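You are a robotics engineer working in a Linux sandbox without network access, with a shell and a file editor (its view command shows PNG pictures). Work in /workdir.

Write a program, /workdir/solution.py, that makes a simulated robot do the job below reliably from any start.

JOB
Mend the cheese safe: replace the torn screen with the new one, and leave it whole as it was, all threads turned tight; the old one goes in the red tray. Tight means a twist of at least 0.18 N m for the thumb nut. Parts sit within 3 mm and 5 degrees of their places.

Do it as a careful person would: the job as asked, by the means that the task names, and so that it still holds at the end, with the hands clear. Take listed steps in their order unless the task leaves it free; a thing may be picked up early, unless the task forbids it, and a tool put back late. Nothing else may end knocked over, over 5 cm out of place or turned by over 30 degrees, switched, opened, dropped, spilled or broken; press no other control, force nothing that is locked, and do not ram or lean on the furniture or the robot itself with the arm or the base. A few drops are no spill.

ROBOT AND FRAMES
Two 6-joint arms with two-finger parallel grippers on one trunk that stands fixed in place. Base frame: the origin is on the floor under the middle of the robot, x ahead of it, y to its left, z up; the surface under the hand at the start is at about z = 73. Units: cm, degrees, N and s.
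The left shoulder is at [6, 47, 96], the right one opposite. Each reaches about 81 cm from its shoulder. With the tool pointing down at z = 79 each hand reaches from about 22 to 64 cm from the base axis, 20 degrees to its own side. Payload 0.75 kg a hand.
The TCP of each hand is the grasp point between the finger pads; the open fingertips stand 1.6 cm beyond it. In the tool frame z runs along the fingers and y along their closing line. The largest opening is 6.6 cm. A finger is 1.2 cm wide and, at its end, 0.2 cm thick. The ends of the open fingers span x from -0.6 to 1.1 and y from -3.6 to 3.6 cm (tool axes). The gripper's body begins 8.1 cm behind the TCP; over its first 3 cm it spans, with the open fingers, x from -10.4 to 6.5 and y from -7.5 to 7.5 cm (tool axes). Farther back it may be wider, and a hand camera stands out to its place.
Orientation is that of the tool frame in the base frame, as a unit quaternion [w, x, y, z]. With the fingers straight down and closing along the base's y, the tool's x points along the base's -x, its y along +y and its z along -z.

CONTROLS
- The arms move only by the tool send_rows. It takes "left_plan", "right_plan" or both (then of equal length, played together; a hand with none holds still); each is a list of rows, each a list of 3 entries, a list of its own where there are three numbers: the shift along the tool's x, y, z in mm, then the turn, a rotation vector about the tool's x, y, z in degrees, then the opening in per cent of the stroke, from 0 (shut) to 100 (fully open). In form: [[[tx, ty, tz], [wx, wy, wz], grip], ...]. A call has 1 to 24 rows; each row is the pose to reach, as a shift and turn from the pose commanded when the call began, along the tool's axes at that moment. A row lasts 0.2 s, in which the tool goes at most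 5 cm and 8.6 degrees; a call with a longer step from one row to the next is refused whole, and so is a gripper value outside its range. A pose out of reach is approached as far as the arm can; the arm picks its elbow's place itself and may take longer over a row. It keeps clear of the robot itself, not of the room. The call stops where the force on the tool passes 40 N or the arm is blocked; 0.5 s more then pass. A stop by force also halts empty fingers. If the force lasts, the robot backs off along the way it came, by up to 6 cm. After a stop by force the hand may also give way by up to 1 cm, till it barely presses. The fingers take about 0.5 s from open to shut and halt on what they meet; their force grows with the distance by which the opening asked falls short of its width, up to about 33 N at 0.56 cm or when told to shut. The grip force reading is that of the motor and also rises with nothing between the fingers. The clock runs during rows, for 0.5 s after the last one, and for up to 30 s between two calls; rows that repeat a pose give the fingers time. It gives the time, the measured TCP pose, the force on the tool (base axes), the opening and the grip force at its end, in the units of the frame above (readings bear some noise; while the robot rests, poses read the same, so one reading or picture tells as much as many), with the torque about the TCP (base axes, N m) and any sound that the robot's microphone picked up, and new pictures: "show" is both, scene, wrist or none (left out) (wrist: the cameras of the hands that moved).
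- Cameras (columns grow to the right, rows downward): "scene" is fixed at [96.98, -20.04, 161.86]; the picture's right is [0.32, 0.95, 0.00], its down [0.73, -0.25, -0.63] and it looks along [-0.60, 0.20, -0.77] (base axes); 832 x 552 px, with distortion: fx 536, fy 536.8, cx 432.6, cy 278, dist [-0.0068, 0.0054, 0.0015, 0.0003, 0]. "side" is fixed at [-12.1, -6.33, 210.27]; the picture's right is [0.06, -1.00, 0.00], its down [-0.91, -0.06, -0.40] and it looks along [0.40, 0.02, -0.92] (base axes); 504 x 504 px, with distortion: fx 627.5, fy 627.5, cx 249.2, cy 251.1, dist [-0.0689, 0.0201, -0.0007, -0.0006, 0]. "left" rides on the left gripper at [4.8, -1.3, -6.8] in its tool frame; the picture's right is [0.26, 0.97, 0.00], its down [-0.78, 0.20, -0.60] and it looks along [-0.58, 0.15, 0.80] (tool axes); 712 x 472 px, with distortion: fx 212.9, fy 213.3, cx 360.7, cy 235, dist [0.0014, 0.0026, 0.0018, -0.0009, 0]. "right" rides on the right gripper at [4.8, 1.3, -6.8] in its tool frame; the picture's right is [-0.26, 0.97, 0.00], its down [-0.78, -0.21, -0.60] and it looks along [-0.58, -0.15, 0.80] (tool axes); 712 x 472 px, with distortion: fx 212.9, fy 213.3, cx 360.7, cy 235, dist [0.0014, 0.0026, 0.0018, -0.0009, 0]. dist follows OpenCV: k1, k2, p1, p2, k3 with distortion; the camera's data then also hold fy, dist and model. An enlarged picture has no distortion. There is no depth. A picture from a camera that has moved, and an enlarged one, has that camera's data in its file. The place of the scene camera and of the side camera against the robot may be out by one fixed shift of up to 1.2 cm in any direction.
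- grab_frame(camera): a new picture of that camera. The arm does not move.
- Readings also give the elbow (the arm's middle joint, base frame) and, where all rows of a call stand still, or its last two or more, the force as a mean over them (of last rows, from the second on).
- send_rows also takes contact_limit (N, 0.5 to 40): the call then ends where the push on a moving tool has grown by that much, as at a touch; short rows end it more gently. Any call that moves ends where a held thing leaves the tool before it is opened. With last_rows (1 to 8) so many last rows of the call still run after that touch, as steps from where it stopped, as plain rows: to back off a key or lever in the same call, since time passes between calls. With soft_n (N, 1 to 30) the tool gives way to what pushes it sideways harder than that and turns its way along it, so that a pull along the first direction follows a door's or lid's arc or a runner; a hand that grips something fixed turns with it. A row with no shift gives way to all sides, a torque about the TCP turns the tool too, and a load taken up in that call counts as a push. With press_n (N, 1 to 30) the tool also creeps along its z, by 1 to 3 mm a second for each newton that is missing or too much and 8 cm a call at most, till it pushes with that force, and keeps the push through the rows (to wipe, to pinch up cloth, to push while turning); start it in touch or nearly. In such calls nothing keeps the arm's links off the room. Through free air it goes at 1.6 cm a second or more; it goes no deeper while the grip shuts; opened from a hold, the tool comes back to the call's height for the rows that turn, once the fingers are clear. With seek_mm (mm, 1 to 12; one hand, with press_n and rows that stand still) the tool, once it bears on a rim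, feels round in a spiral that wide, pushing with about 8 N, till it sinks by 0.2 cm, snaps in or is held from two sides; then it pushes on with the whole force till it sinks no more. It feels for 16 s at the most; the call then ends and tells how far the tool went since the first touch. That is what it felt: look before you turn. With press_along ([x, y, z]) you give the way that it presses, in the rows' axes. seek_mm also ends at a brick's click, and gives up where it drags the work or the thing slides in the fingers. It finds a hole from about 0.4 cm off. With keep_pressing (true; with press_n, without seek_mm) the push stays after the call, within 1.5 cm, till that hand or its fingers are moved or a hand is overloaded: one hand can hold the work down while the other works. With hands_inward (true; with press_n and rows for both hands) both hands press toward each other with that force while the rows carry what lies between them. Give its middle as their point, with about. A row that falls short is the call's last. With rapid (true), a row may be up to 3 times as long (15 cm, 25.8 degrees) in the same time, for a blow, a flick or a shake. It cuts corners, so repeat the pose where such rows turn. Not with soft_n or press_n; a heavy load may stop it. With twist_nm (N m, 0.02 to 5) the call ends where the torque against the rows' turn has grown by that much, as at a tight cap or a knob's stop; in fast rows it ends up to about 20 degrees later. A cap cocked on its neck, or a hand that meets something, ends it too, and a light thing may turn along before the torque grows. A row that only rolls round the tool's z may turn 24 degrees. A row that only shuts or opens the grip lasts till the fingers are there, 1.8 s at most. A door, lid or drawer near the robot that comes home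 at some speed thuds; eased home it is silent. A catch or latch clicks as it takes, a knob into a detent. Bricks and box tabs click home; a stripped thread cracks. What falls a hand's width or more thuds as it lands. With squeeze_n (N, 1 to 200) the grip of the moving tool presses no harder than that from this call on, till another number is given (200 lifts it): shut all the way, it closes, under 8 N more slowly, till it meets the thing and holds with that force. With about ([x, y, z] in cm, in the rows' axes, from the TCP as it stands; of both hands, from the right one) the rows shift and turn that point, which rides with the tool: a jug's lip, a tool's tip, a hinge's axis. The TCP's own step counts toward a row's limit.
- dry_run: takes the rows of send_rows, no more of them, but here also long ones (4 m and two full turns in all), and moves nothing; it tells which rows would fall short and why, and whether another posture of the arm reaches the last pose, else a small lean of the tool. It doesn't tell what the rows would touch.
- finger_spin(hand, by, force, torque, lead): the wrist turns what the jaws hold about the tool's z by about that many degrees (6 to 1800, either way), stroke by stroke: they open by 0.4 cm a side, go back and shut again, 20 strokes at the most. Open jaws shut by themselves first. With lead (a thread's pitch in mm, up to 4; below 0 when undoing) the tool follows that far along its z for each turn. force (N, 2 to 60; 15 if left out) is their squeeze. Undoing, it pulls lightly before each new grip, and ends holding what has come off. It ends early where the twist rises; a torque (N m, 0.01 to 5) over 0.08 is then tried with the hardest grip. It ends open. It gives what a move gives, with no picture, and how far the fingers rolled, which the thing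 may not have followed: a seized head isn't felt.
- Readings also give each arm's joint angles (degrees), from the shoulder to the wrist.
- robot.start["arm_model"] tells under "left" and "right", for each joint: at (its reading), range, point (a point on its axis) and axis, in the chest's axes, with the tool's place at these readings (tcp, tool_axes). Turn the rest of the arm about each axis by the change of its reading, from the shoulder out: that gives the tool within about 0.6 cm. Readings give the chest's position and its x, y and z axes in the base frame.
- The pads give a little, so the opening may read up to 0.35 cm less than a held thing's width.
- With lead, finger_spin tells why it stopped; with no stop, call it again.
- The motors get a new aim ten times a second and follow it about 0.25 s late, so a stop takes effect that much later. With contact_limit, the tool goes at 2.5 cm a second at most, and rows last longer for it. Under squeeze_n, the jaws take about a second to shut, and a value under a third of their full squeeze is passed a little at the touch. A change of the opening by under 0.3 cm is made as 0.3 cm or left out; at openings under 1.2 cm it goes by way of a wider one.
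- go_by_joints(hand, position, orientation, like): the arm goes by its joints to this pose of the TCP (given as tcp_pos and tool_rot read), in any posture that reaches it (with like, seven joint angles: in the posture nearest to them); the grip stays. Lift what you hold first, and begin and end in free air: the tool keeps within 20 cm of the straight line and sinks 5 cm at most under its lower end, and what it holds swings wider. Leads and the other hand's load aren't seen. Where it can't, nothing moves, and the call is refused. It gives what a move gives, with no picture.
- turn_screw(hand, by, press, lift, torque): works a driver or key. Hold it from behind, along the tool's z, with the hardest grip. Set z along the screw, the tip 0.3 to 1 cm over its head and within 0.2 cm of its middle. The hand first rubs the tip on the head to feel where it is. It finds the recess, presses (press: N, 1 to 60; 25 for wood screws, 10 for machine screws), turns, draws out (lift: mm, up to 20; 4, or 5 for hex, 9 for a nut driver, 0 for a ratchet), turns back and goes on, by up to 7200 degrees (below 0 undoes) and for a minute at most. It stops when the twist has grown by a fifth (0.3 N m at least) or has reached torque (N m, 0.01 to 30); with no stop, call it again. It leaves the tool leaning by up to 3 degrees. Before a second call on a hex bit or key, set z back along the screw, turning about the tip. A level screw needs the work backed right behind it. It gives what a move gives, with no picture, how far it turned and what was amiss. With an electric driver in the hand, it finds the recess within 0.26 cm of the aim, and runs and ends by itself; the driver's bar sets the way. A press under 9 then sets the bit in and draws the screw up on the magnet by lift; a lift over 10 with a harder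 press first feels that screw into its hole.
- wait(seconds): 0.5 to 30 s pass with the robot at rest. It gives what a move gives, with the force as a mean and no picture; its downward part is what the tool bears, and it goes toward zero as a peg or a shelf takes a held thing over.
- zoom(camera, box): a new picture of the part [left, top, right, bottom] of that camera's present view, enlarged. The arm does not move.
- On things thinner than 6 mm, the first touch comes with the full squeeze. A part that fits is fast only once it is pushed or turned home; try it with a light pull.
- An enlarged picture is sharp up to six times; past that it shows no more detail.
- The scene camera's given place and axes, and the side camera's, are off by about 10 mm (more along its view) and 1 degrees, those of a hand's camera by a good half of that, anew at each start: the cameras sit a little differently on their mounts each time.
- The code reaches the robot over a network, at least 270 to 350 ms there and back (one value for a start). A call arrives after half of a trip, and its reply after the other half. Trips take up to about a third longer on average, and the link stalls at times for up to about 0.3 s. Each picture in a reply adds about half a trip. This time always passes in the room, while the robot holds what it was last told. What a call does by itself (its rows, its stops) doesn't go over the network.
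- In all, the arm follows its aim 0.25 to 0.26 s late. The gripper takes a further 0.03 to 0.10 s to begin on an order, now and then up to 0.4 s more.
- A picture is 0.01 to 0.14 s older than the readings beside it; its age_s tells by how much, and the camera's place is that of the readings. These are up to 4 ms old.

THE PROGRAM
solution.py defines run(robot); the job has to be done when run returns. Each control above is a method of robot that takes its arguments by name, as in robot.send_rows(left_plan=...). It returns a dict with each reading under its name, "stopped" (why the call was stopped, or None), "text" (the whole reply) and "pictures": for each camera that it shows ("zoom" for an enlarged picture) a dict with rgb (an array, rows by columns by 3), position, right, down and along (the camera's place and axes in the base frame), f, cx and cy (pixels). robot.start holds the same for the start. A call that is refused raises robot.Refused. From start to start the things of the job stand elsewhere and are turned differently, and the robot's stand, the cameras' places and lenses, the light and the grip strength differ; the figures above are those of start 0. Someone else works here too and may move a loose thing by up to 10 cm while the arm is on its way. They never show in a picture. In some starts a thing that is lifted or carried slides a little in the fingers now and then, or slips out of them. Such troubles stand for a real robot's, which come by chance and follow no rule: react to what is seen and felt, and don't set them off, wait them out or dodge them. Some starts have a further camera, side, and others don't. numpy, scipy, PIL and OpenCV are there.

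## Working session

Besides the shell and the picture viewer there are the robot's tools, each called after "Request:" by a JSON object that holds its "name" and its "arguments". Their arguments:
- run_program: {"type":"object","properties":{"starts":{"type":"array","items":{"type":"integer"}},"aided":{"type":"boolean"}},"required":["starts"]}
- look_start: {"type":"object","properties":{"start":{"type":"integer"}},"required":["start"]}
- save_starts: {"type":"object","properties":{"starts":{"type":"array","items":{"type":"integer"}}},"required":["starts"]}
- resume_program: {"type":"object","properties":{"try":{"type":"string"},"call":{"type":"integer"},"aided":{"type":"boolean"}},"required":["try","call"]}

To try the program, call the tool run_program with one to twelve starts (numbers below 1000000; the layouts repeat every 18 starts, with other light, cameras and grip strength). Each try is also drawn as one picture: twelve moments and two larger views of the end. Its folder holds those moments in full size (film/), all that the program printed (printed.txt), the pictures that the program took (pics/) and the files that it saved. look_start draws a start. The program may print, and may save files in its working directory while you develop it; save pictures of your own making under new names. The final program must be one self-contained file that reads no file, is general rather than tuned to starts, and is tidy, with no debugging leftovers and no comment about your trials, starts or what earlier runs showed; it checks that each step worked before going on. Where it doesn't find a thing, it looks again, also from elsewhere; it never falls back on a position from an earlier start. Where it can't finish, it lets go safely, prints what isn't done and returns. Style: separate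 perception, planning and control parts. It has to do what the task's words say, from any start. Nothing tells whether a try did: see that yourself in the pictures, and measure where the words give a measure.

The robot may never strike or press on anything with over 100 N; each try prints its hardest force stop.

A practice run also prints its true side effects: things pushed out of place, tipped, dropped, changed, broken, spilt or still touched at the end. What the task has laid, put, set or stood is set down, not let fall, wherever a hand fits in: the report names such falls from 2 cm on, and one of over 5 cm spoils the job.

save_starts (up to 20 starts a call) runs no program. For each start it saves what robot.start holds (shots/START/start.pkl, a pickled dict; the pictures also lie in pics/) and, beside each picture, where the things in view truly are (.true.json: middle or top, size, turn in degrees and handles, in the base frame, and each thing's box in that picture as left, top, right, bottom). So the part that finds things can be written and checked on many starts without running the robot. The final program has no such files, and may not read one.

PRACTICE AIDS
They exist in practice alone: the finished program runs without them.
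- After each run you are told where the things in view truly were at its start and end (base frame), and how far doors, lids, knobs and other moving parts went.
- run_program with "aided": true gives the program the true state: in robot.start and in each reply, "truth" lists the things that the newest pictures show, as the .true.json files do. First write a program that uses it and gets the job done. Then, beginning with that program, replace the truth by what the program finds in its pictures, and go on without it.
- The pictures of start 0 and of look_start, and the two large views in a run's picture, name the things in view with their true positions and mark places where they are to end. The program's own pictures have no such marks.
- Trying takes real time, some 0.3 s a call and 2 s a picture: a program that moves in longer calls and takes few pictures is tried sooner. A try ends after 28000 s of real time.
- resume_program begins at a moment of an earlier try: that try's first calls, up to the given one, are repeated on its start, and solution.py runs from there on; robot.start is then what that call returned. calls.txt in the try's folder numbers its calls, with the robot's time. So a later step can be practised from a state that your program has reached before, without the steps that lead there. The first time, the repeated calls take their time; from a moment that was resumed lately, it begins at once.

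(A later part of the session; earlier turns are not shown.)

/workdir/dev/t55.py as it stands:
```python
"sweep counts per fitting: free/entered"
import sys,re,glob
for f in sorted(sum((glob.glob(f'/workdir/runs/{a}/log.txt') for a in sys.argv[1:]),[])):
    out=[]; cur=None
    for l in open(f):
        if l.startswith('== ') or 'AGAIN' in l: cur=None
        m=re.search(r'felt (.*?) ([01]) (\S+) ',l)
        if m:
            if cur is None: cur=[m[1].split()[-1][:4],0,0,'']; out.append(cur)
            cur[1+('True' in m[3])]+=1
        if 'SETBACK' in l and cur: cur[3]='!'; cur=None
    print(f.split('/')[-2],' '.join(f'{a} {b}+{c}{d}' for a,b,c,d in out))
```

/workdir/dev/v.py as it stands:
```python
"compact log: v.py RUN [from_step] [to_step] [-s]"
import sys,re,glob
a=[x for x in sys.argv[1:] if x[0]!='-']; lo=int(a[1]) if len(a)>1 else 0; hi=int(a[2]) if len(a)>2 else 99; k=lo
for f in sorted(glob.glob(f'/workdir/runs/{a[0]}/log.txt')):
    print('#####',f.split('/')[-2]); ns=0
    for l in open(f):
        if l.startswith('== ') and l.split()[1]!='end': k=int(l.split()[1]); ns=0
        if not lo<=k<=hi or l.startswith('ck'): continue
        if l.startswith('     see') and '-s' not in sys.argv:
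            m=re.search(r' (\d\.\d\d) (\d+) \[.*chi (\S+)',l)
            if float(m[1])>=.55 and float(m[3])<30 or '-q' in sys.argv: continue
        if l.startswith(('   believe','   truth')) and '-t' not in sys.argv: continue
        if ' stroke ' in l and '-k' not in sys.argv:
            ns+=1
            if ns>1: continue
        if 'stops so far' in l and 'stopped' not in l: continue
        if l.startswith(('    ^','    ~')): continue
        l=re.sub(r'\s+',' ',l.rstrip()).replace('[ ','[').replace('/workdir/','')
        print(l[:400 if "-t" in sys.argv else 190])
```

Request:
{"name": "run_program", "arguments": {"starts": [232,216,225,230,218,223,235,240,242,245,246,251], "aided": true}}

```text
start 232: the program ran to its end; ended at 1837 s after 813 calls; force stops 0; side effects: none; picture: runs/041_start232/film.png
truly, at the start (base frame, cm): cheese safe middle [42.5, 11.1, 81.8], turned -56.0 degrees; new screen middle [52.7, 38.9, 80.4], turned -65.0 degrees; fly screen middle [46.7, 5.0, 81.6], turned 34.0 degrees; fly screen middle [48.6, 15.3, 81.6], turned -56.0 degrees; fly screen middle [38.3, 17.3, 81.6], turned 34.0 degrees; safe roof middle [42.5, 11.1, 90.2], turned -56.0 degrees; thumb nut middle [31.7, 13.2, 90.0], turned -56.0 degrees; thumb nut middle [53.3, 9.1, 90.0], turned -56.0 degrees; torn screen middle [36.4, 7.0, 81.6], turned -56.0 degrees; scrap tray top [43.6, -19.1, 73.4], turned -126.0 degrees; screen holder middle [52.7, 38.9, 74.5], turned -65.0 degrees; red tray middle [43.6, -19.1, 74.2], turned -126.0 degrees
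truly, at the end (base frame, cm): cheese safe middle [42.4, 12.9, 81.8], turned -49.0 degrees; new screen middle [36.8, 8.1, 81.6], turned -49.0 degrees; fly screen middle [47.2, 7.3, 81.6], turned 41.0 degrees; fly screen middle [48.0, 17.7, 81.6], turned -49.0 degrees; fly screen middle [37.5, 18.5, 81.6], turned 41.0 degrees; safe roof middle [42.3, 12.9, 90.2], turned -49.0 degrees; thumb nut middle [31.4, 13.7, 90.0], turned 119.0 degrees; thumb nut middle [53.3, 12.1, 90.0], turned 74.0 degrees; torn screen middle [43.7, -18.8, 73.7], turned -36.0 degrees; scrap tray top [43.7, -19.1, 73.4], turned -125.0 degrees; red tray middle [43.7, -19.1, 74.2], turned -125.0 degrees; screen holder middle [52.7, 38.9, 74.5], turned -65.0 degrees

start 216: the program ran to its end; ended at 1917 s after 888 calls; force stops 0; side effects: none; picture: runs/041_start216/film.png
truly, at the start (base frame, cm): cheese safe middle [45.0, 12.9, 81.8], turned -84.0 degrees; new screen middle [61.1, 23.0, 80.4], turned -96.0 degrees; fly screen middle [45.7, 5.5, 81.6], turned 6.0 degrees; fly screen middle [52.3, 13.6, 81.6], turned -84.0 degrees; fly screen middle [44.2, 20.2, 81.6], turned 6.0 degrees; safe roof middle [45.0, 12.9, 90.2], turned -84.0 degrees; thumb nut middle [36.4, 19.7, 90.0], turned -84.0 degrees; thumb nut middle [53.5, 6.0, 90.0], turned -84.0 degrees; torn screen middle [37.6, 12.1, 81.6], turned -84.0 degrees; scrap tray top [55.4, -27.1, 73.4], turned 88.0 degrees; red tray middle [55.4, -27.1, 74.2], turned 88.0 degrees
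truly, at the end (base frame, cm): cheese safe middle [46.6, 13.7, 81.8], turned -86.0 degrees; new screen middle [39.1, 13.1, 81.6], turned -86.0 degrees; fly screen middle [47.1, 6.2, 81.6], turned 4.0 degrees; fly screen middle [46.0, 21.1, 81.6], turned 4.0 degrees; safe roof middle [46.7, 13.6, 90.2], turned -86.0 degrees; thumb nut middle [38.3, 20.8, 90.0], turned 14.0 degrees; thumb nut middle [54.9, 6.5, 90.0], turned 6.0 degrees; torn screen middle [56.3, -27.0, 73.7], turned -2.0 degrees; scrap tray top [55.7, -27.1, 73.4], turned 88.0 degrees

start 225: the program ran to its end; ended at 1475 s after 708 calls; force stops 0; side effects: none; picture: runs/041_start225/film.png
truly, at the start (base frame, cm): cheese safe middle [34.1, -3.8, 81.8], turned -80.0 degrees; new screen middle [49.1, 26.8, 80.4], turned -85.0 degrees; fly screen middle [35.4, -11.1, 81.6], turned 10.0 degrees; fly screen middle [41.3, -2.5, 81.6], turned -80.0 degrees; fly screen middle [32.8, 3.5, 81.6], turned 10.0 degrees; safe roof middle [34.1, -3.8, 90.2], turned -80.0 degrees; thumb nut middle [25.1, 2.5, 90.0], turned -80.0 degrees; thumb nut middle [43.0, -10.0, 90.0], turned -80.0 degrees; scrap tray top [35.6, -29.2, 73.4], turned -100.0 degrees; red tray middle [35.6, -29.2, 74.2], turned -100.0 degrees; screen holder middle [49.1, 26.8, 74.5], turned -85.0 degrees
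truly, at the end (base frame, cm): cheese safe middle [33.9, -3.8, 81.8], turned -78.0 degrees; new screen middle [26.8, -5.3, 81.6], turned -78.0 degrees; fly screen middle [35.5, -11.0, 81.6], turned 12.0 degrees; fly screen middle [41.2, -2.2, 81.6], turned -78.0 degrees; fly screen middle [32.4, 3.4, 81.6], turned 12.0 degrees; safe roof middle [34.0, -3.9, 90.2], turned -78.0 degrees; thumb nut middle [24.8, 2.2, 90.0], turned 67.0 degrees; thumb nut middle [43.1, -9.8, 90.0], turned 135.0 degrees; torn screen middle [35.4, -29.5, 73.7], turned 83.0 degrees; scrap tray top [35.7, -28.9, 73.4], turned -99.0 degrees; red tray middle [35.7, -28.9, 74.2], turned -99.0 degrees; screen holder middle [49.2, 26.8, 74.5], turned -85.0 degrees

start 230: the program ran to its end; ended at 1965 s after 679 calls; force stops 0; side effects: none; picture: runs/041_start230/film.png
truly, at the start (base frame, cm): cheese safe middle [39.7, 8.4, 81.8], turned -36.0 degrees; new screen middle [28.3, 30.8, 80.4], turned -37.0 degrees; fly screen middle [45.6, 4.0, 81.6], turned 54.0 degrees; fly screen middle [44.0, 14.3, 81.6], turned -36.0 degrees; fly screen middle [33.7, 12.7, 81.6], turned 54.0 degrees; safe roof middle [39.7, 8.4, 90.2], turned -36.0 degrees; thumb nut middle [28.8, 6.7, 90.0], turned -36.0 degrees; thumb nut middle [50.5, 10.1, 90.0], turned -36.0 degrees; torn screen middle [35.3, 2.4, 81.6], turned -36.0 degrees; scrap tray top [64.8, -14.4, 73.4], turned -43.0 degrees; screen holder middle [28.3, 30.8, 74.5], turned -37.0 degrees; red tray middle [64.8, -14.4, 74.2], turned -43.0 degrees
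truly, at the end (base frame, cm): cheese safe middle [39.9, 9.0, 81.8], turned -37.0 degrees; new screen middle [35.4, 3.0, 81.6], turned -37.0 degrees; fly screen middle [45.8, 4.5, 81.6], turned 53.0 degrees; fly screen middle [44.3, 14.9, 81.6], turned -37.0 degrees; fly screen middle [33.9, 13.4, 81.6], turned 53.0 degrees; safe roof middle [39.9, 8.8, 90.2], turned -37.0 degrees; thumb nut middle [50.6, 3.7, 74.0], turned -109.0 degrees; thumb nut middle [49.8, 49.2, 73.8], turned 153.0 degrees; torn screen middle [65.5, -13.3, 73.7], turned 47.0 degrees; scrap tray top [64.9, -14.3, 73.4], turned -42.0 degrees; screen holder middle [28.4, 30.8, 74.5], turned -37.0 degrees; red tray middle [64.9, -14.3, 74.2], turned -42.0 degrees
FAILED 9 screw the second nut back on Trouble('the second nut was not found')

start 218: the program ran to its end; ended at 1737 s after 743 calls; force stops 0; side effects: none; picture: runs/041_start218/film.png
truly, at the start (base frame, cm): cheese safe middle [43.8, -1.4, 81.8], turned -92.0 degrees; new screen middle [56.6, 30.7, 80.4], turned -98.0 degrees; fly screen middle [43.6, -8.8, 81.6], turned -2.0 degrees; fly screen middle [51.2, -1.6, 81.6], turned -92.0 degrees; fly screen middle [44.0, 6.0, 81.6], turned -2.0 degrees; safe roof middle [43.8, -1.4, 90.2], turned -92.0 degrees; thumb nut middle [36.3, 6.6, 90.0], turned -92.0 degrees; thumb nut middle [51.3, -9.4, 90.0], turned -92.0 degrees; torn screen middle [36.4, -1.2, 81.6], turned -92.0 degrees; scrap tray top [45.5, -25.1, 73.4], turned -88.0 degrees; screen holder middle [56.6, 30.7, 74.5], turned -98.0 degrees; red tray middle [45.5, -25.1, 74.2], turned -88.0 degrees
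truly, at the end (base frame, cm): cheese safe middle [43.9, -1.2, 81.8], turned -95.0 degrees; new screen middle [36.5, -0.6, 81.6], turned -95.0 degrees; fly screen middle [43.4, -8.7, 81.6], turned -5.0 degrees; fly screen middle [51.3, -1.8, 81.6], turned -94.0 degrees; fly screen middle [44.5, 6.1, 81.6], turned -5.0 degrees; safe roof middle [44.0, -1.1, 90.2], turned -94.0 degrees; thumb nut middle [36.8, 7.1, 90.0], turned 64.0 degrees; thumb nut middle [51.1, -9.6, 90.0], turned 60.0 degrees; torn screen middle [45.5, -24.9, 73.7], turned 1.0 degrees; scrap tray top [45.6, -25.1, 73.4], turned -88.0 degrees; red tray middle [45.6, -25.1, 74.2], turned -88.0 degrees

start 223: the program ran to its end; ended at 1763 s after 785 calls; force stops 0; side effects: none; picture: runs/041_start223/film.png
truly, at the start (base frame, cm): cheese safe middle [42.9, 3.6, 81.8], turned -69.0 degrees; new screen middle [50.7, 31.7, 80.4], turned -74.0 degrees; fly screen middle [45.5, -3.4, 81.6], turned 21.0 degrees; fly screen middle [49.9, 6.2, 81.6], turned -69.0 degrees; fly screen middle [40.3, 10.5, 81.6], turned 21.0 degrees; safe roof middle [42.9, 3.6, 90.2], turned -69.0 degrees; thumb nut middle [33.0, 8.1, 90.0], turned -69.0 degrees; thumb nut middle [52.9, -1.0, 90.0], turned -69.0 degrees; torn screen middle [36.0, 1.0, 81.6], turned -69.0 degrees; scrap tray top [46.3, -22.8, 73.4], turned -103.0 degrees; red tray middle [46.3, -22.8, 74.2], turned -103.0 degrees; screen holder middle [50.7, 31.7, 74.5], turned -74.0 degrees
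truly, at the end (base frame, cm): cheese safe middle [43.7, 2.8, 81.8], turned -69.0 degrees; new screen middle [36.7, 0.2, 81.6], turned -69.0 degrees; fly screen middle [46.3, -4.1, 81.6], turned 21.0 degrees; fly screen middle [50.6, 5.4, 81.6], turned -69.0 degrees; fly screen middle [41.1, 9.7, 81.6], turned 21.0 degrees; safe roof middle [43.8, 2.8, 90.2], turned -69.0 degrees; thumb nut middle [33.7, 7.3, 90.0], turned -88.0 degrees; thumb nut middle [53.7, -1.7, 90.0], turned 30.0 degrees; torn screen middle [48.0, -22.9, 73.7], turned -12.0 degrees; scrap tray top [46.2, -22.8, 73.4], turned -102.0 degrees; screen holder middle [50.5, 31.7, 74.5], turned -74.0 degrees; red tray middle [46.2, -22.8, 74.2], turned -102.0 degrees

start 235: the program ran to its end; ended at 1932 s after 919 calls; force stops 0; side effects: none; picture: runs/041_start235/film.png
truly, at the start (base frame, cm): cheese safe middle [47.0, 7.0, 81.8], turned -87.0 degrees; new screen middle [54.6, 33.5, 80.4], turned -86.0 degrees; fly screen middle [47.4, -0.3, 81.6], turned 3.0 degrees; fly screen middle [54.4, 7.4, 81.6], turned -87.0 degrees; fly screen middle [46.7, 14.4, 81.6], turned 3.0 degrees; safe roof middle [47.0, 7.0, 90.2], turned -87.0 degrees; thumb nut middle [38.9, 14.4, 90.0], turned -87.0 degrees; thumb nut middle [55.2, -0.3, 90.0], turned -87.0 degrees; torn screen middle [39.6, 6.7, 81.6], turned -87.0 degrees; scrap tray top [57.3, -19.4, 73.4], turned -68.0 degrees
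truly, at the end (base frame, cm): cheese safe middle [47.3, 7.1, 81.8], turned -90.0 degrees; new screen middle [39.8, 7.2, 81.6], turned -90.0 degrees; fly screen middle [47.2, -0.3, 81.6], turned 0.0 degrees; fly screen middle [54.7, 7.0, 81.6], turned -90.0 degrees; fly screen middle [47.3, 14.5, 81.6], turned 0.0 degrees; safe roof middle [47.4, 7.1, 90.2], turned -90.0 degrees; thumb nut middle [39.6, 14.9, 90.0], turned 45.0 degrees; thumb nut middle [55.0, -0.7, 90.0], turned 160.0 degrees; torn screen middle [59.3, -18.5, 73.7], turned 22.0 degrees; scrap tray top [57.6, -19.3, 73.4], turned -68.0 degrees

start 240: the program ran to its end; ended at 1752 s after 758 calls; force stops 0; side effects: none; picture: runs/041_start240/film.png
truly, at the start (base frame, cm): cheese safe middle [40.5, 6.7, 81.8], turned -81.0 degrees; new screen middle [58.6, 30.3, 80.4], turned -95.0 degrees; fly screen middle [41.7, -0.6, 81.6], turned 9.0 degrees; fly screen middle [47.8, 7.9, 81.6], turned -81.0 degrees; fly screen middle [39.3, 14.0, 81.6], turned 9.0 degrees; safe roof middle [40.5, 6.7, 90.2], turned -81.0 degrees; thumb nut middle [31.6, 13.1, 90.0], turned -81.0 degrees; thumb nut middle [49.4, 0.3, 90.0], turned -81.0 degrees; torn screen middle [33.2, 5.5, 81.6], turned -81.0 degrees; scrap tray top [57.5, -24.1, 73.4], turned -86.0 degrees; screen holder middle [58.6, 30.3, 74.5], turned -95.0 degrees
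truly, at the end (base frame, cm): cheese safe middle [40.6, 6.0, 81.8], turned -77.0 degrees; new screen middle [33.4, 4.3, 81.6], turned -77.0 degrees; fly screen middle [42.3, -1.2, 81.6], turned 13.0 degrees; fly screen middle [47.9, 7.7, 81.6], turned -77.0 degrees; fly screen middle [38.9, 13.2, 81.6], turned 13.0 degrees; safe roof middle [40.7, 5.9, 90.2], turned -77.0 degrees; thumb nut middle [31.3, 11.8, 90.0], turned 112.0 degrees; thumb nut middle [50.0, 0.2, 90.0], turned 45.0 degrees; torn screen middle [59.5, -24.0, 73.7], turned 4.0 degrees; scrap tray top [57.7, -24.1, 73.4], turned -85.0 degrees

start 242: the program ran to its end; ended at 1504 s after 713 calls; force stops 0; side effects: none; picture: runs/041_start242/film.png
truly, at the start (base frame, cm): cheese safe middle [40.0, -1.0, 81.8], turned -115.0 degrees; new screen middle [46.1, 29.5, 80.4], turned -110.0 degrees; fly screen middle [36.8, -7.7, 81.6], turned -25.0 degrees; fly screen middle [46.6, -4.2, 81.6], turned -115.0 degrees; fly screen middle [43.1, 5.6, 81.6], turned -25.0 degrees; safe roof middle [40.0, -1.0, 90.2], turned -115.0 degrees; thumb nut middle [36.3, 9.3, 90.0], turned -115.0 degrees; thumb nut middle [43.6, -11.4, 90.0], turned -115.0 degrees; torn screen middle [33.3, 2.1, 81.6], turned -115.0 degrees; scrap tray top [36.9, -25.9, 73.4], turned -108.0 degrees; red tray middle [36.9, -25.9, 74.2], turned -108.0 degrees; screen holder middle [46.1, 29.5, 74.5], turned -110.0 degrees
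truly, at the end (base frame, cm): cheese safe middle [40.3, -1.2, 81.8], turned -119.0 degrees; new screen middle [33.8, 2.5, 81.6], turned -119.0 degrees; fly screen middle [36.7, -7.6, 81.6], turned -30.0 degrees; fly screen middle [46.7, -4.8, 81.6], turned -119.0 degrees; fly screen middle [43.8, 5.3, 81.6], turned -29.0 degrees; safe roof middle [40.3, -1.2, 90.2], turned -120.0 degrees; thumb nut middle [37.3, 9.4, 90.0], turned 29.0 degrees; thumb nut middle [43.2, -11.7, 90.0], turned 74.0 degrees; torn screen middle [36.7, -25.9, 73.7], turned 72.0 degrees; scrap tray top [36.9, -25.8, 73.4], turned -108.0 degrees; red tray middle [36.9, -25.8, 74.2], turned -108.0 degrees; screen holder middle [46.0, 29.5, 74.5], turned -110.0 degrees

start 245: the program ran to its end; ended at 1462 s after 678 calls; force stops 0; side effects: none; picture: runs/041_start245/film.png
truly, at the start (base frame, cm): cheese safe middle [40.9, 3.5, 81.8], turned -114.0 degrees; new screen middle [48.1, 31.0, 80.4], turned -95.0 degrees; fly screen middle [37.8, -3.3, 81.6], turned -24.0 degrees; fly screen middle [47.6, 0.4, 81.6], turned -114.0 degrees; fly screen middle [43.9, 10.2, 81.6], turned -24.0 degrees; safe roof middle [40.9, 3.5, 90.2], turned -114.0 degrees; thumb nut middle [37.0, 13.7, 90.0], turned -114.0 degrees; thumb nut middle [44.7, -6.8, 90.0], turned -114.0 degrees; torn screen middle [34.1, 6.5, 81.6], turned -114.0 degrees; scrap tray top [40.4, -23.4, 73.4], turned -89.0 degrees; screen holder middle [48.1, 31.0, 74.5], turned -95.0 degrees; red tray middle [40.4, -23.4, 74.2], turned -89.0 degrees
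truly, at the end (base frame, cm): cheese safe middle [40.9, 3.6, 81.8], turned -118.0 degrees; new screen middle [34.4, 7.0, 81.6], turned -118.0 degrees; fly screen middle [37.5, -2.9, 81.6], turned -28.0 degrees; fly screen middle [47.5, 0.2, 81.6], turned -118.0 degrees; fly screen middle [44.3, 10.2, 81.6], turned -28.0 degrees; safe roof middle [41.0, 3.6, 90.2], turned -118.0 degrees; thumb nut middle [37.7, 14.1, 90.0], turned 84.0 degrees; thumb nut middle [44.1, -6.9, 90.0], turned 78.0 degrees; torn screen middle [40.9, -23.4, 73.7], turned 0.0 degrees; scrap tray top [40.6, -23.4, 73.4], turned -90.0 degrees; red tray middle [40.6, -23.4, 74.2], turned -90.0 degrees; screen holder middle [48.1, 31.0, 74.5], turned -94.0 degrees

start 246: the program ran to its end; ended at 1491 s after 709 calls; force stops 0; side effects: none; picture: runs/041_start246/film.png
truly, at the start (base frame, cm): cheese safe middle [33.2, 11.8, 81.8], turned -40.0 degrees; new screen middle [38.4, 32.1, 80.4], turned -55.0 degrees; fly screen middle [38.9, 7.0, 81.6], turned 50.0 degrees; fly screen middle [38.0, 17.4, 81.6], turned -40.0 degrees; fly screen middle [27.6, 16.6, 81.6], turned 50.0 degrees; safe roof middle [33.2, 11.8, 90.2], turned -40.0 degrees; thumb nut middle [22.3, 10.9, 90.0], turned -40.0 degrees; thumb nut middle [44.2, 12.6, 90.0], turned -40.0 degrees; torn screen middle [28.4, 6.1, 81.6], turned -40.0 degrees; scrap tray top [67.0, -16.8, 73.4], turned -49.0 degrees; screen holder middle [38.4, 32.1, 74.5], turned -55.0 degrees
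truly, at the end (base frame, cm): cheese safe middle [33.0, 12.5, 81.8], turned -39.0 degrees; new screen middle [28.2, 6.8, 81.6], turned -39.0 degrees; fly screen middle [38.7, 7.7, 81.6], turned 51.0 degrees; fly screen middle [37.7, 18.2, 81.6], turned -39.0 degrees; fly screen middle [27.2, 17.1, 81.6], turned 51.0 degrees; safe roof middle [32.9, 12.4, 90.2], turned -39.0 degrees; thumb nut middle [22.1, 11.4, 90.0], turned -173.0 degrees; thumb nut middle [43.9, 13.6, 90.0], turned 165.0 degrees; torn screen middle [68.1, -16.0, 73.7], turned 41.0 degrees; scrap tray top [67.0, -16.8, 73.4], turned -49.0 degrees; screen holder middle [38.4, 32.1, 74.5], turned -55.0 degrees

start 251: the program ran to its end; ended at 1668 s after 741 calls; force stops 0; side effects: none; picture: runs/041_start251/film.png
truly, at the start (base frame, cm): cheese safe middle [41.4, 2.9, 81.8], turned -81.0 degrees; new screen middle [58.4, 6.0, 80.4], turned -93.0 degrees; fly screen middle [42.6, -4.4, 81.6], turned 9.0 degrees; fly screen middle [48.8, 4.1, 81.6], turned -81.0 degrees; safe roof middle [41.4, 2.9, 90.2], turned -81.0 degrees; thumb nut middle [32.6, 9.4, 90.0], turned -81.0 degrees; thumb nut middle [50.3, -3.5, 90.0], turned -81.0 degrees; torn screen middle [34.1, 1.8, 81.6], turned -81.0 degrees; scrap tray top [48.0, -38.8, 73.4], turned 128.0 degrees; screen holder middle [58.4, 6.0, 74.5], turned -93.0 degrees; red tray middle [48.0, -38.8, 74.2], turned 128.0 degrees
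truly, at the end (base frame, cm): cheese safe middle [42.0, 2.0, 81.8], turned -79.0 degrees; new screen middle [34.8, 0.5, 81.6], turned -79.0 degrees; fly screen middle [43.4, -5.3, 81.6], turned 11.0 degrees; fly screen middle [49.4, 3.4, 81.6], turned -79.0 degrees; fly screen middle [40.6, 9.2, 81.6], turned 11.0 degrees; safe roof middle [42.1, 1.9, 90.2], turned -80.0 degrees; thumb nut middle [33.0, 8.1, 90.0], turned 141.0 degrees; thumb nut middle [51.1, -4.2, 90.0], turned -94.0 degrees; torn screen middle [49.7, -37.6, 73.7], turned 38.0 degrees; scrap tray top [48.2, -38.7, 73.4], turned 128.0 degrees; red tray middle [48.2, -38.7, 74.2], turned 128.0 degrees
```

```bash
cd /workdir && python dev/t55.py '041_*'; for r in runs/041_*; do grep -H SETBACK $r/log.txt | cut -c6-170; done; python dev/v.py 041_start230 8 9 -q | grep -v ' ends \| felt \| pushed' | cut -c1-170 | head -50
```

```text
041_start216 scre 4+3 roof 5+3 nut 4+0 nut 4+0
041_start218 scre 4+19 roof 3+4 nut 5+0 nut 4+0
041_start223 scre 5+4 roof 5+3 nut 4+0 nut 5+0
041_start225 scre 4+3 roof 4+4 nut 3+0 nut 5+0
041_start230 scre 9+4 roof 4+3
041_start232 scre 5+4 roof 5+3 nut 4+0 nut 5+0
041_start235 scre 5+3 roof 5+4 nut 4+0 nut 4+0
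041_start240 scre 5+3 roof 9+8 nut 4+0 nut 5+0
041_start242 scre 10+4 roof 4+4 nut 5+0 nut 5+0
041_start245 scre 4+4 roof 4+3 nut 4+0 nut 4+0
041_start246 scre 4+4 roof 5+3 nut 4+0 nut 3+0
041_start251 scre 4+4 roof 5+3 nut 4+0 nut 4+0
041_start218/log.txt:n226 t564.3 SETBACK Stopped('the right arm stopped in row 24 (right hand): the held thing left the tool; the commanded pose is now the measured 
041_start225/log.txt:n543 t1142.3 SETBACK Trouble('the right arm cannot take the pose that is needed')
041_start225/log.txt:n550 t1154.2 SETBACK Trouble('the right arm cannot take the pose that is needed')
041_start230/log.txt:n477 t1117.0 SETBACK Stopped('the right arm stopped in row 5 (right hand): the held thing left the tool; the commanded pose is now the measured 
041_start230/log.txt:n526 t1313.5 SETBACK Trouble('the second nut was not found')
041_start230/log.txt:n571 t1501.2 SETBACK Trouble('the second nut was not found')
041_start230/log.txt:n626 t1728.8 SETBACK Trouble('the second nut was not found')
041_start230/log.txt:n678 t1951.0 SETBACK Trouble('the second nut was not found')
041_start235/log.txt:n173 t411.6 SETBACK Stopped('the right arm stopped in row 7 (right hand): the held thing left the tool; the commanded pose is now the measured o
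##### 041_start230
== 8 put the roof back n408 t978.0 real 1908
n408 t978.0 take roof left -16.29 0
n417 t998.0 grasp roof left 2.69 33.1
n461 t1088.5 seated [-0.04 -0.01 0.01 -0.13 0.04 -0.04]
== 9 screw the second nut back on n461 t1088.5 real 2039
n461 t1088.5 take second nut right 36.94 18
n472 t1109.1 grasp second nut right 2.46 33.6
 !! call 477 send_rows {'stopped': 'stopped in row 5 (right hand): the held thing left the tool; the commanded pose is now the measured one', 'heard': 'thud'}
n477 t1117.0 SETBACK Stopped('the right arm stopped in row 5 (right hand): the held thing left the tool; the commanded pose is now the measured one')
n526 t1313.5 SETBACK Trouble('the second nut was not found')
n571 t1501.2 SETBACK Trouble('the second nut was not found')
n626 t1728.8 SETBACK Trouble('the second nut was not found')
n678 t1951.0 SETBACK Trouble('the second nut was not found')
Traceback (most recent call last):
 File "dev/harness.py", line 110, in play
 try: job.attempt(step,*args) if hasattr(job,'attempt') else step(*args)
 ~~~~~~~~~~~^^^^^^^^^^^^
 File "src/i_job.py", line 55, in attempt
 self.find_again(name)
 File "src/i_job.py", line 107, in find_again
 self.find_near(name, inv(world.pose("table")) @ last)
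 File "src/i_job.py", line 120, in find_near
 self.find(name, ROOFED_SAFE if roofed else shape, areas, spread, [footing(last, shape, level)])
 File "src/h_crew.py", line 73, in find
 raise Trouble(f"the {name} was not found")
core.Trouble: the second nut was not found
```

```bash
cd /workdir && ls runs/041_start230 | head -30 && ls runs/041_start230/pics | tail -40 && tail -30 runs/041_start230/printed.txt | cut -c1-220
```

```text
calls.txt
ck_0.pkl
ck_1.pkl
ck_2.pkl
ck_3.pkl
ck_4.pkl
ck_5.pkl
ck_6.pkl
ck_7.pkl
ck_8.pkl
ck_9.pkl
dbg_0008_left.jpg
dbg_0010_left.jpg
dbg_0012_left.jpg
dbg_0014_left.jpg
dbg_0016_left.jpg
dbg_0018_left.jpg
dbg_0020_left.jpg
dbg_0022_left.jpg
dbg_0024_left.jpg
dbg_0027_right.jpg
dbg_0029_right.jpg
dbg_0031_right.jpg
dbg_0033_right.jpg
dbg_0035_right.jpg
dbg_0037_right.jpg
dbg_0039_right.jpg
dbg_0041_scene.jpg
dbg_0042_side.jpg
dbg_0048_left.jpg
690_left.json
690_left.png
693_right.json
693_right.png
696_left.json
696_left.png
699_scene.json
699_scene.png
700_right.json
700_right.png
701_left.json
701_left.png
702_side.json
702_side.png
705_right.json
705_right.png
707_right.json
707_right.png
709_right.json
709_right.png
712_right.json
712_right.png
714_right.json
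714_right.png
716_right.json
716_right.png
720_scene.json
720_scene.png
721_right.json
721_right.png
722_left.json
722_left.png
723_side.json
723_side.png
726_right.json
726_right.png
728_right.json
728_right.png
730_right.json
730_right.png
FAILED 9 screw the second nut back on Trouble('the second nut was not found')
```

```bash
cd /workdir && cat src/h_crew.py
```

```text
class Moved(Trouble):
    """A thing is not where it was last seen."""

    def __init__(self, name):
        super().__init__(f"the {name} is not where it was")
        self.name = name


class Crew:
    """Both arms with their eyes: getting about, finding things, taking them and putting them down."""
    AWAY = shift(z=-100)
    DRAGGED = (1.3, 1.3, 1.3, 8, 8, 8)

    def __init__(self, robot):
        self.robot, self.world = robot, World(robot.start)
        self.plan = Planner(self.world)
        self.arms = {side: Arm(robot, self.world, side) for side in OTHER}
        self.watchers = []
        for side, arm in self.arms.items():
            arm.partner = self.arms[OTHER[side]]

    def look(self, camera):
        return self.world.picture(camera, self.robot.grab_frame(camera=camera)["pictures"][camera])

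    def travel(self, side, pose):
        if norm(step_of(inv(pose) @ self.arms[side].pose) / (1, 1, 1, 4, 4, 4)) > 1.5:
            path = self.plan.route(side, pose)
            if path is None:
                raise Trouble(f"there is no clear way for the {side} arm")
            self.arms[side].follow(path)

    def retire(self, *sides, swing=0):
        """Bring hands to rest, the empty ones wide open, so that their cameras see the most."""
        for side in sides or OTHER:
            self.travel(side, self.plan.rest(side, swing))
            if not self.arms[side].loaded:
                self.arms[side].open_to(WIDEST)

    def withdraw(self, side):
        """Let go of anything that is not being carried, and draw the hand up clear of everything."""
        arm = self.arms[side]
        if not arm.loaded and arm.grip == 0 and not arm.empty:
            arm.open_to(arm.opening + 1.5)
        way = self.plan.way_out(side)
        if norm(way[:3, 3] - arm.pose[:3, 3]) > 1:
            arm.go(way, 0.7, free=False)

    def regard(self, side, target, distance, **ways):
        """Point a hand's camera at a place. Returns its picture, or None if the arm cannot get there."""
        path = self.plan.view(side, target, distance, **ways)
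        if path is None:
            return None
        self.arms[side].follow(path)
        return self.look(side)

    # -------------------------------------------------------------------- finding things

    def survey(self, swing=0):
        """Pictures of the whole table from all cameras."""
        self.retire(swing=swing)
        return [Survey(self.world, self.look(camera)) for camera in self.world.cameras]

    def find(self, name, shape, areas, spread=on_table(2, 5), hints=()):
        """Search for a thing at any hinted places, then in the areas that are given for some levels."""
        self.world.put(name, "table", self.AWAY, np.zeros(6), shape)
        if any(self.inspect(name, place, spread) for place in hints):
            return
        for swing in (0, 25, -25):
            for place in likely_places(self.survey(swing), shape, areas)[:3]:
                if self.inspect(name, place, spread):
                    return
                areas = {level: area & ~near(place[:3, 3], 3) for level, area in areas.items()}
        raise Trouble(f"the {name} was not found")

    def views(self, name):
        """Pictures of a thing from close by, from one side after another."""
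        world, (half, height) = self.world, extent(self.world.shape(name))
        leans = np.roll(range(10, 61, 5), -4 * (world.shape(name) is NUT))
        for swing in (0, 40, -40, 75):
            pose = world.pose(name)
            middle = apply(pose, (0, 0, height * (0.85 if tilt(pose) < 20 else 0.5)))
            sides = sorted(self.plan.by_distance(middle), key=lambda side: self.arms[side].loaded)
            for side, distance in product(sides, (8, 14, 24)):
                self.retire(OTHER[side])
                bearings = [self.plan.bearing(side, middle) + turn for turn in (swing, -swing, swing / 2, 0)]
                picture = self.regard(side, middle, distance + half, bearings=bearings, leans=leans)
                if picture:
                    yield picture
                    break

    def inspect(self, name, place, spread):
        """Whether a thing is at or near a place. It has to lie the same way in two views in a row.

        A nut, or the safe with its nuts, also fits well in wrong poses, so all of their poses are compared.
        """
        world, shape, level, before = self.world, self.world.shape(name), place[2, 3], None
        enough = 1.0 if shape is NUT or shape is SHUT_SAFE else 0.7
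        world.put(name, "table", place @ shape.rests[0], spread)
        for picture in self.views(name):
            if before is None:
                places = [Survey(world, picture, name).best_place(shape, near(place[:3, 3], 12), level)[1], place]
                world.put(name, "table", places[0] @ shape.rests[0], spread)
                if picture.camera not in world.gains:
                    world.balance(picture)
            else:
                places = [footing(before, shape, level)]
            places = [world.landed(each, name) for each in places]
            guesses = [("table", each @ rest, spread, shape, each, True) for each in places for rest in shape.rests]
            seen, = world.choose(name, [picture], [(True,)] * (before is not None) + guesses, enough)
            if not seen or seen.share < 0.6:
                break
            if before is not None and alike(before, world.within("table", name), shape):
                return True
            before = world.within("table", name)
        world.put(name, "table", self.AWAY, np.zeros(6))
        return False

    def confirm(self, picture, name):
        """Make sure that a thing is where it should be, or at least the safe that holds it."""
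        root, seen = self.world.root(name), self.world.recheck(picture, name)
        if not (seen[-1] or (root == "safe" and seen[0] and seen[0].count > 80)):
            raise Moved(root)

    # -------------------------------------------------------------------- taking and putting

    def approach(self, side, name, grip, opening):
        """Bring an open hand down round a thing. `grip` gives the hand's pose from the thing's."""
        arm = self.arms[side]

        def target(height=0.0):
            return shift(z=height) @ grip(self.world.pose(name))

        arm.open_to(opening)
        self.travel(side, self.plan.overhead(side, target(), target(7)[2, 3]))
        self.confirm(self.look(side), name)
        arm.go(target(2.8), 1.5)
        self.confirm(self.look(side), name)
        arm.go(target(), 0.7)
        self.confirm(self.look(side), name)
        arm.settle(target(), 0.15, 0.15, 3)

    def grasp(self, side, name, width):
        arm = self.arms[side]
        arm.shut()
        NOTE("grasp", name, side, arm.opening, arm.reading("grip_force"))
        if not width - 0.45 < arm.opening < width + 0.25:
            arm.open_to(width + 2)
            raise Moved(name)
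        arm.loaded = True
        self.world.hold(name, side, self.world.within(side, name), (0.15, 0.2, 0.15, 1.5, 1.5, 1.5))
        self.world.observe(self.look(side), name)
        self.world.belief.loosen(side + " play", World.JOINT_PLAY)

    def lift(self, side, name, grip, width):
        """Take a thing and lift it clear. `grip` gives the hand's pose from the thing's."""
        arm = self.arms[side]
        self.retire(OTHER[side])
        self.approach(side, name, grip, width + 2)
        self.grasp(side, name, width)
        arm.draw_up(Planner.LIFT, 0.4)
        self.feel(side, name)
        arm.go(self.plan.overhead(side, arm.pose, arm.pose[2, 3] + 2), 1.0)

    def feel(self, side, name):
        """See how a held thing lies in the hand, a screen also from afar. Returns the hand's picture."""
        cameras = [side] + ["scene"] * (self.world.shape(name) is SCREEN)
        pictures = [self.look(camera) for camera in cameras]
        self.world.track_held(name, pictures)
        return pictures[0]

    def holding(self, side, name, place):
        """The hand's pose that puts what it holds at `place`."""
        return place @ self.world.within(name, side)

    def set_down(self, side, name, place):
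        """Put what a hand holds on the table, and draw the hand up."""
        arm, world, shape = self.arms[side], self.world, self.world.shape(name)
        NOTE("park", name, place[:3, 3])
        self.retire(OTHER[side])
        self.travel(side, shift(z=6) @ self.holding(side, name, place))
        self.feel(side, name)
        arm.go(shift(z=1.2) @ self.holding(side, name, place), 1.2)
        self.feel(side, name)
        arm.go(shift(z=-0.15) @ self.holding(side, name, place), 0.3, free=False)
        place = footing(world.within("table", name), shape, 0)
        arm.open_to(arm.opening + 2)
        world.put(name, "table", place @ shape.rests[0], on_table(0.3, 2 * (shape is not NUT)), pivot=place)
        arm.rise(6, 1.0)

    # -------------------------------------------------------------------- fitting things into the safe

    def watch(self, side, name):
        """See how a held thing stands on the safe, and return its pose there."""
        world, pictures = self.world, [self.look(camera) for camera in (side, *self.watchers)]
        for picture in pictures[:-1]:
            world.observe(picture, "safe")
        self.confirm(pictures[-1], "safe")
        world.track_held(name, pictures)
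        for picture in pictures * (name + " stud" in world.things):
            world.observe(picture, name + " stud")
        return world.within("safe", name)

    def over_safe(self, side, name, place, height=0.0):
        """The hand's pose that puts what it holds at some height over a place on the safe."""
        return shift(z=height) @ self.holding(side, name, self.world.pose("safe") @ place)

    def present(self, side, name, place, outside=0.0):
        """Bring a held thing over a place on the safe, and the other hand to where it sees that most nearly face on."""
        world, watcher, half = self.world, OTHER[side], max(extent(self.world.shape(name))[0], 4)
        beside = shift(*outside * place[:2, 3] / max(norm(place[:2, 3]), 1)) @ place
        above, self.watchers, change = self.over_safe(side, name, beside), [], self.plan.setbacks % 3
        self.retire(watcher)
        self.travel(side, self.plan.overhead(side, above, above[2, 3] + 3))
        self.feel(side, name)
        middle, face = (world.pose("safe") @ place)[:3, 3] - (0, 0, 0.4 * half), (world.pose("safe") @ place)[:3, 0]
        bearing = self.plan.bearing(watcher, middle)
        swings = ((-35, 35), (25, -25), (-45, 15))[change]
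        for swing in sorted(swings, key=lambda swing: abs(rot_z(bearing + swing)[:, 0] @ face)):
            bearings = [bearing + turn for turn in (swing, swing / 2, 0)]
            path = self.plan.view(watcher, middle, 9 + 1.2 * half + 1.5 * change, bearings, (60, 50, 40))
            if path:
                self.arms[watcher].follow(path)
                self.watchers = [watcher]
                self.watch(side, name)
        for stop in (beside, place)[not outside:]:
            self.arms[side].go(self.over_safe(side, name, stop, 1.4), 0.6)
            self.watch(side, name)

    def coax(self, side, name, places):
        """Take a held thing through poses on the safe. Returns the hand's last aim."""
        poses = [self.plan.swung(side, self.over_safe(side, name, place), -0.8, 12) for place in places]
        self.arms[side].send(self.arms[side].commands_for(poses), free=False)
        return poses[-1]

    def fit_in(self, side, name, mouth, fitting):
        """Feel a held part into the mouth of its place, one end after the other, each in ever lower sweeps."""
        def offsets():
            return apply(inv(mouth) @ self.world.within("safe", name), fitting.ends) - fitting.ends

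        def within_reach(end):
            tilted = mouth @ with_ends(fitting, sweep(fitting, end, False, 0.6, 0)[-1])
            return self.plan.reaches(side, [self.over_safe(side, name, tilted)], spare=-0.4)

        heights, lead, entered, level = (0.6, 0.3, -0.1, -0.35, -0.55), self.plan.setbacks % 2, False, 0
        stood = self.world.pose("safe")
        for count in range(45):
            lead = next((end for end in (lead, 1 - lead) if entered or within_reach(end)), None)
            if lead is None:
                raise Trouble(f"the {name} lies too far askew in the hand")
            aims, first = sweep(fitting, lead, entered, heights[level], count), offsets()
            first[:, 2] = np.maximum(first[:, 2], aims[0, :, 2])
            aim = self.coax(side, name, [mouth @ with_ends(fitting, ends) for ends in (first, first, *aims)])
            self.watch(side, name)
            height = offsets()[(lead + entered) % 2, 2]
            NOTE("felt", name, lead, entered, heights[level], (offsets() - aims[-1]).ravel())
            self.arms[side].make_up(aim, max(height - heights[level], 0) * (-0.28 < height < 0.25))
            NOTE("ends", offsets().ravel())
            low = offsets()[:, 2] < -0.28 + 0.13 * entered * (np.arange(2) == lead)
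            astray = (abs(offsets()[:, :2]) > fitting.slack).any(1)
            inside = low & ~astray
            if inside.all():
                return
            if abs(offsets()).max() > 2.6 or norm(step_of(inv(stood) @ self.world.pose("safe")) / self.DRAGGED) > 1:
                break
            if inside.any() != entered or (low & astray).any():
                entered, level = inside.any(), int(not (low & astray).any())
            else:
                level = (level + 1) % len(heights)
                lead = lead if level else 1 - lead
            lead = int(inside.argmax()) if entered else lead
        raise Trouble(f"the {name} would not go into its place")

    def push_home(self, side, name, seat):
        """Slide a part that has entered its place down to its seat, in stages."""
        height = (inv(seat) @ self.world.within("safe", name))[2, 3]
        stages = np.linspace(height, -0.3, int(height / 3.2) + 2)
        for top, bottom in zip(stages, stages[1:]):
            self.coax(side, name, raised(seat, *np.linspace(top, bottom, 10)[1:]))
            found = inv(seat) @ self.watch(side, name)
            NOTE("pushed", bottom, step_of(found), self.arms[side].reading("force"))
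            if found[2, 3] > max(bottom + 0.9, 0.35):
                raise Trouble(f"the {name} has jammed")
```

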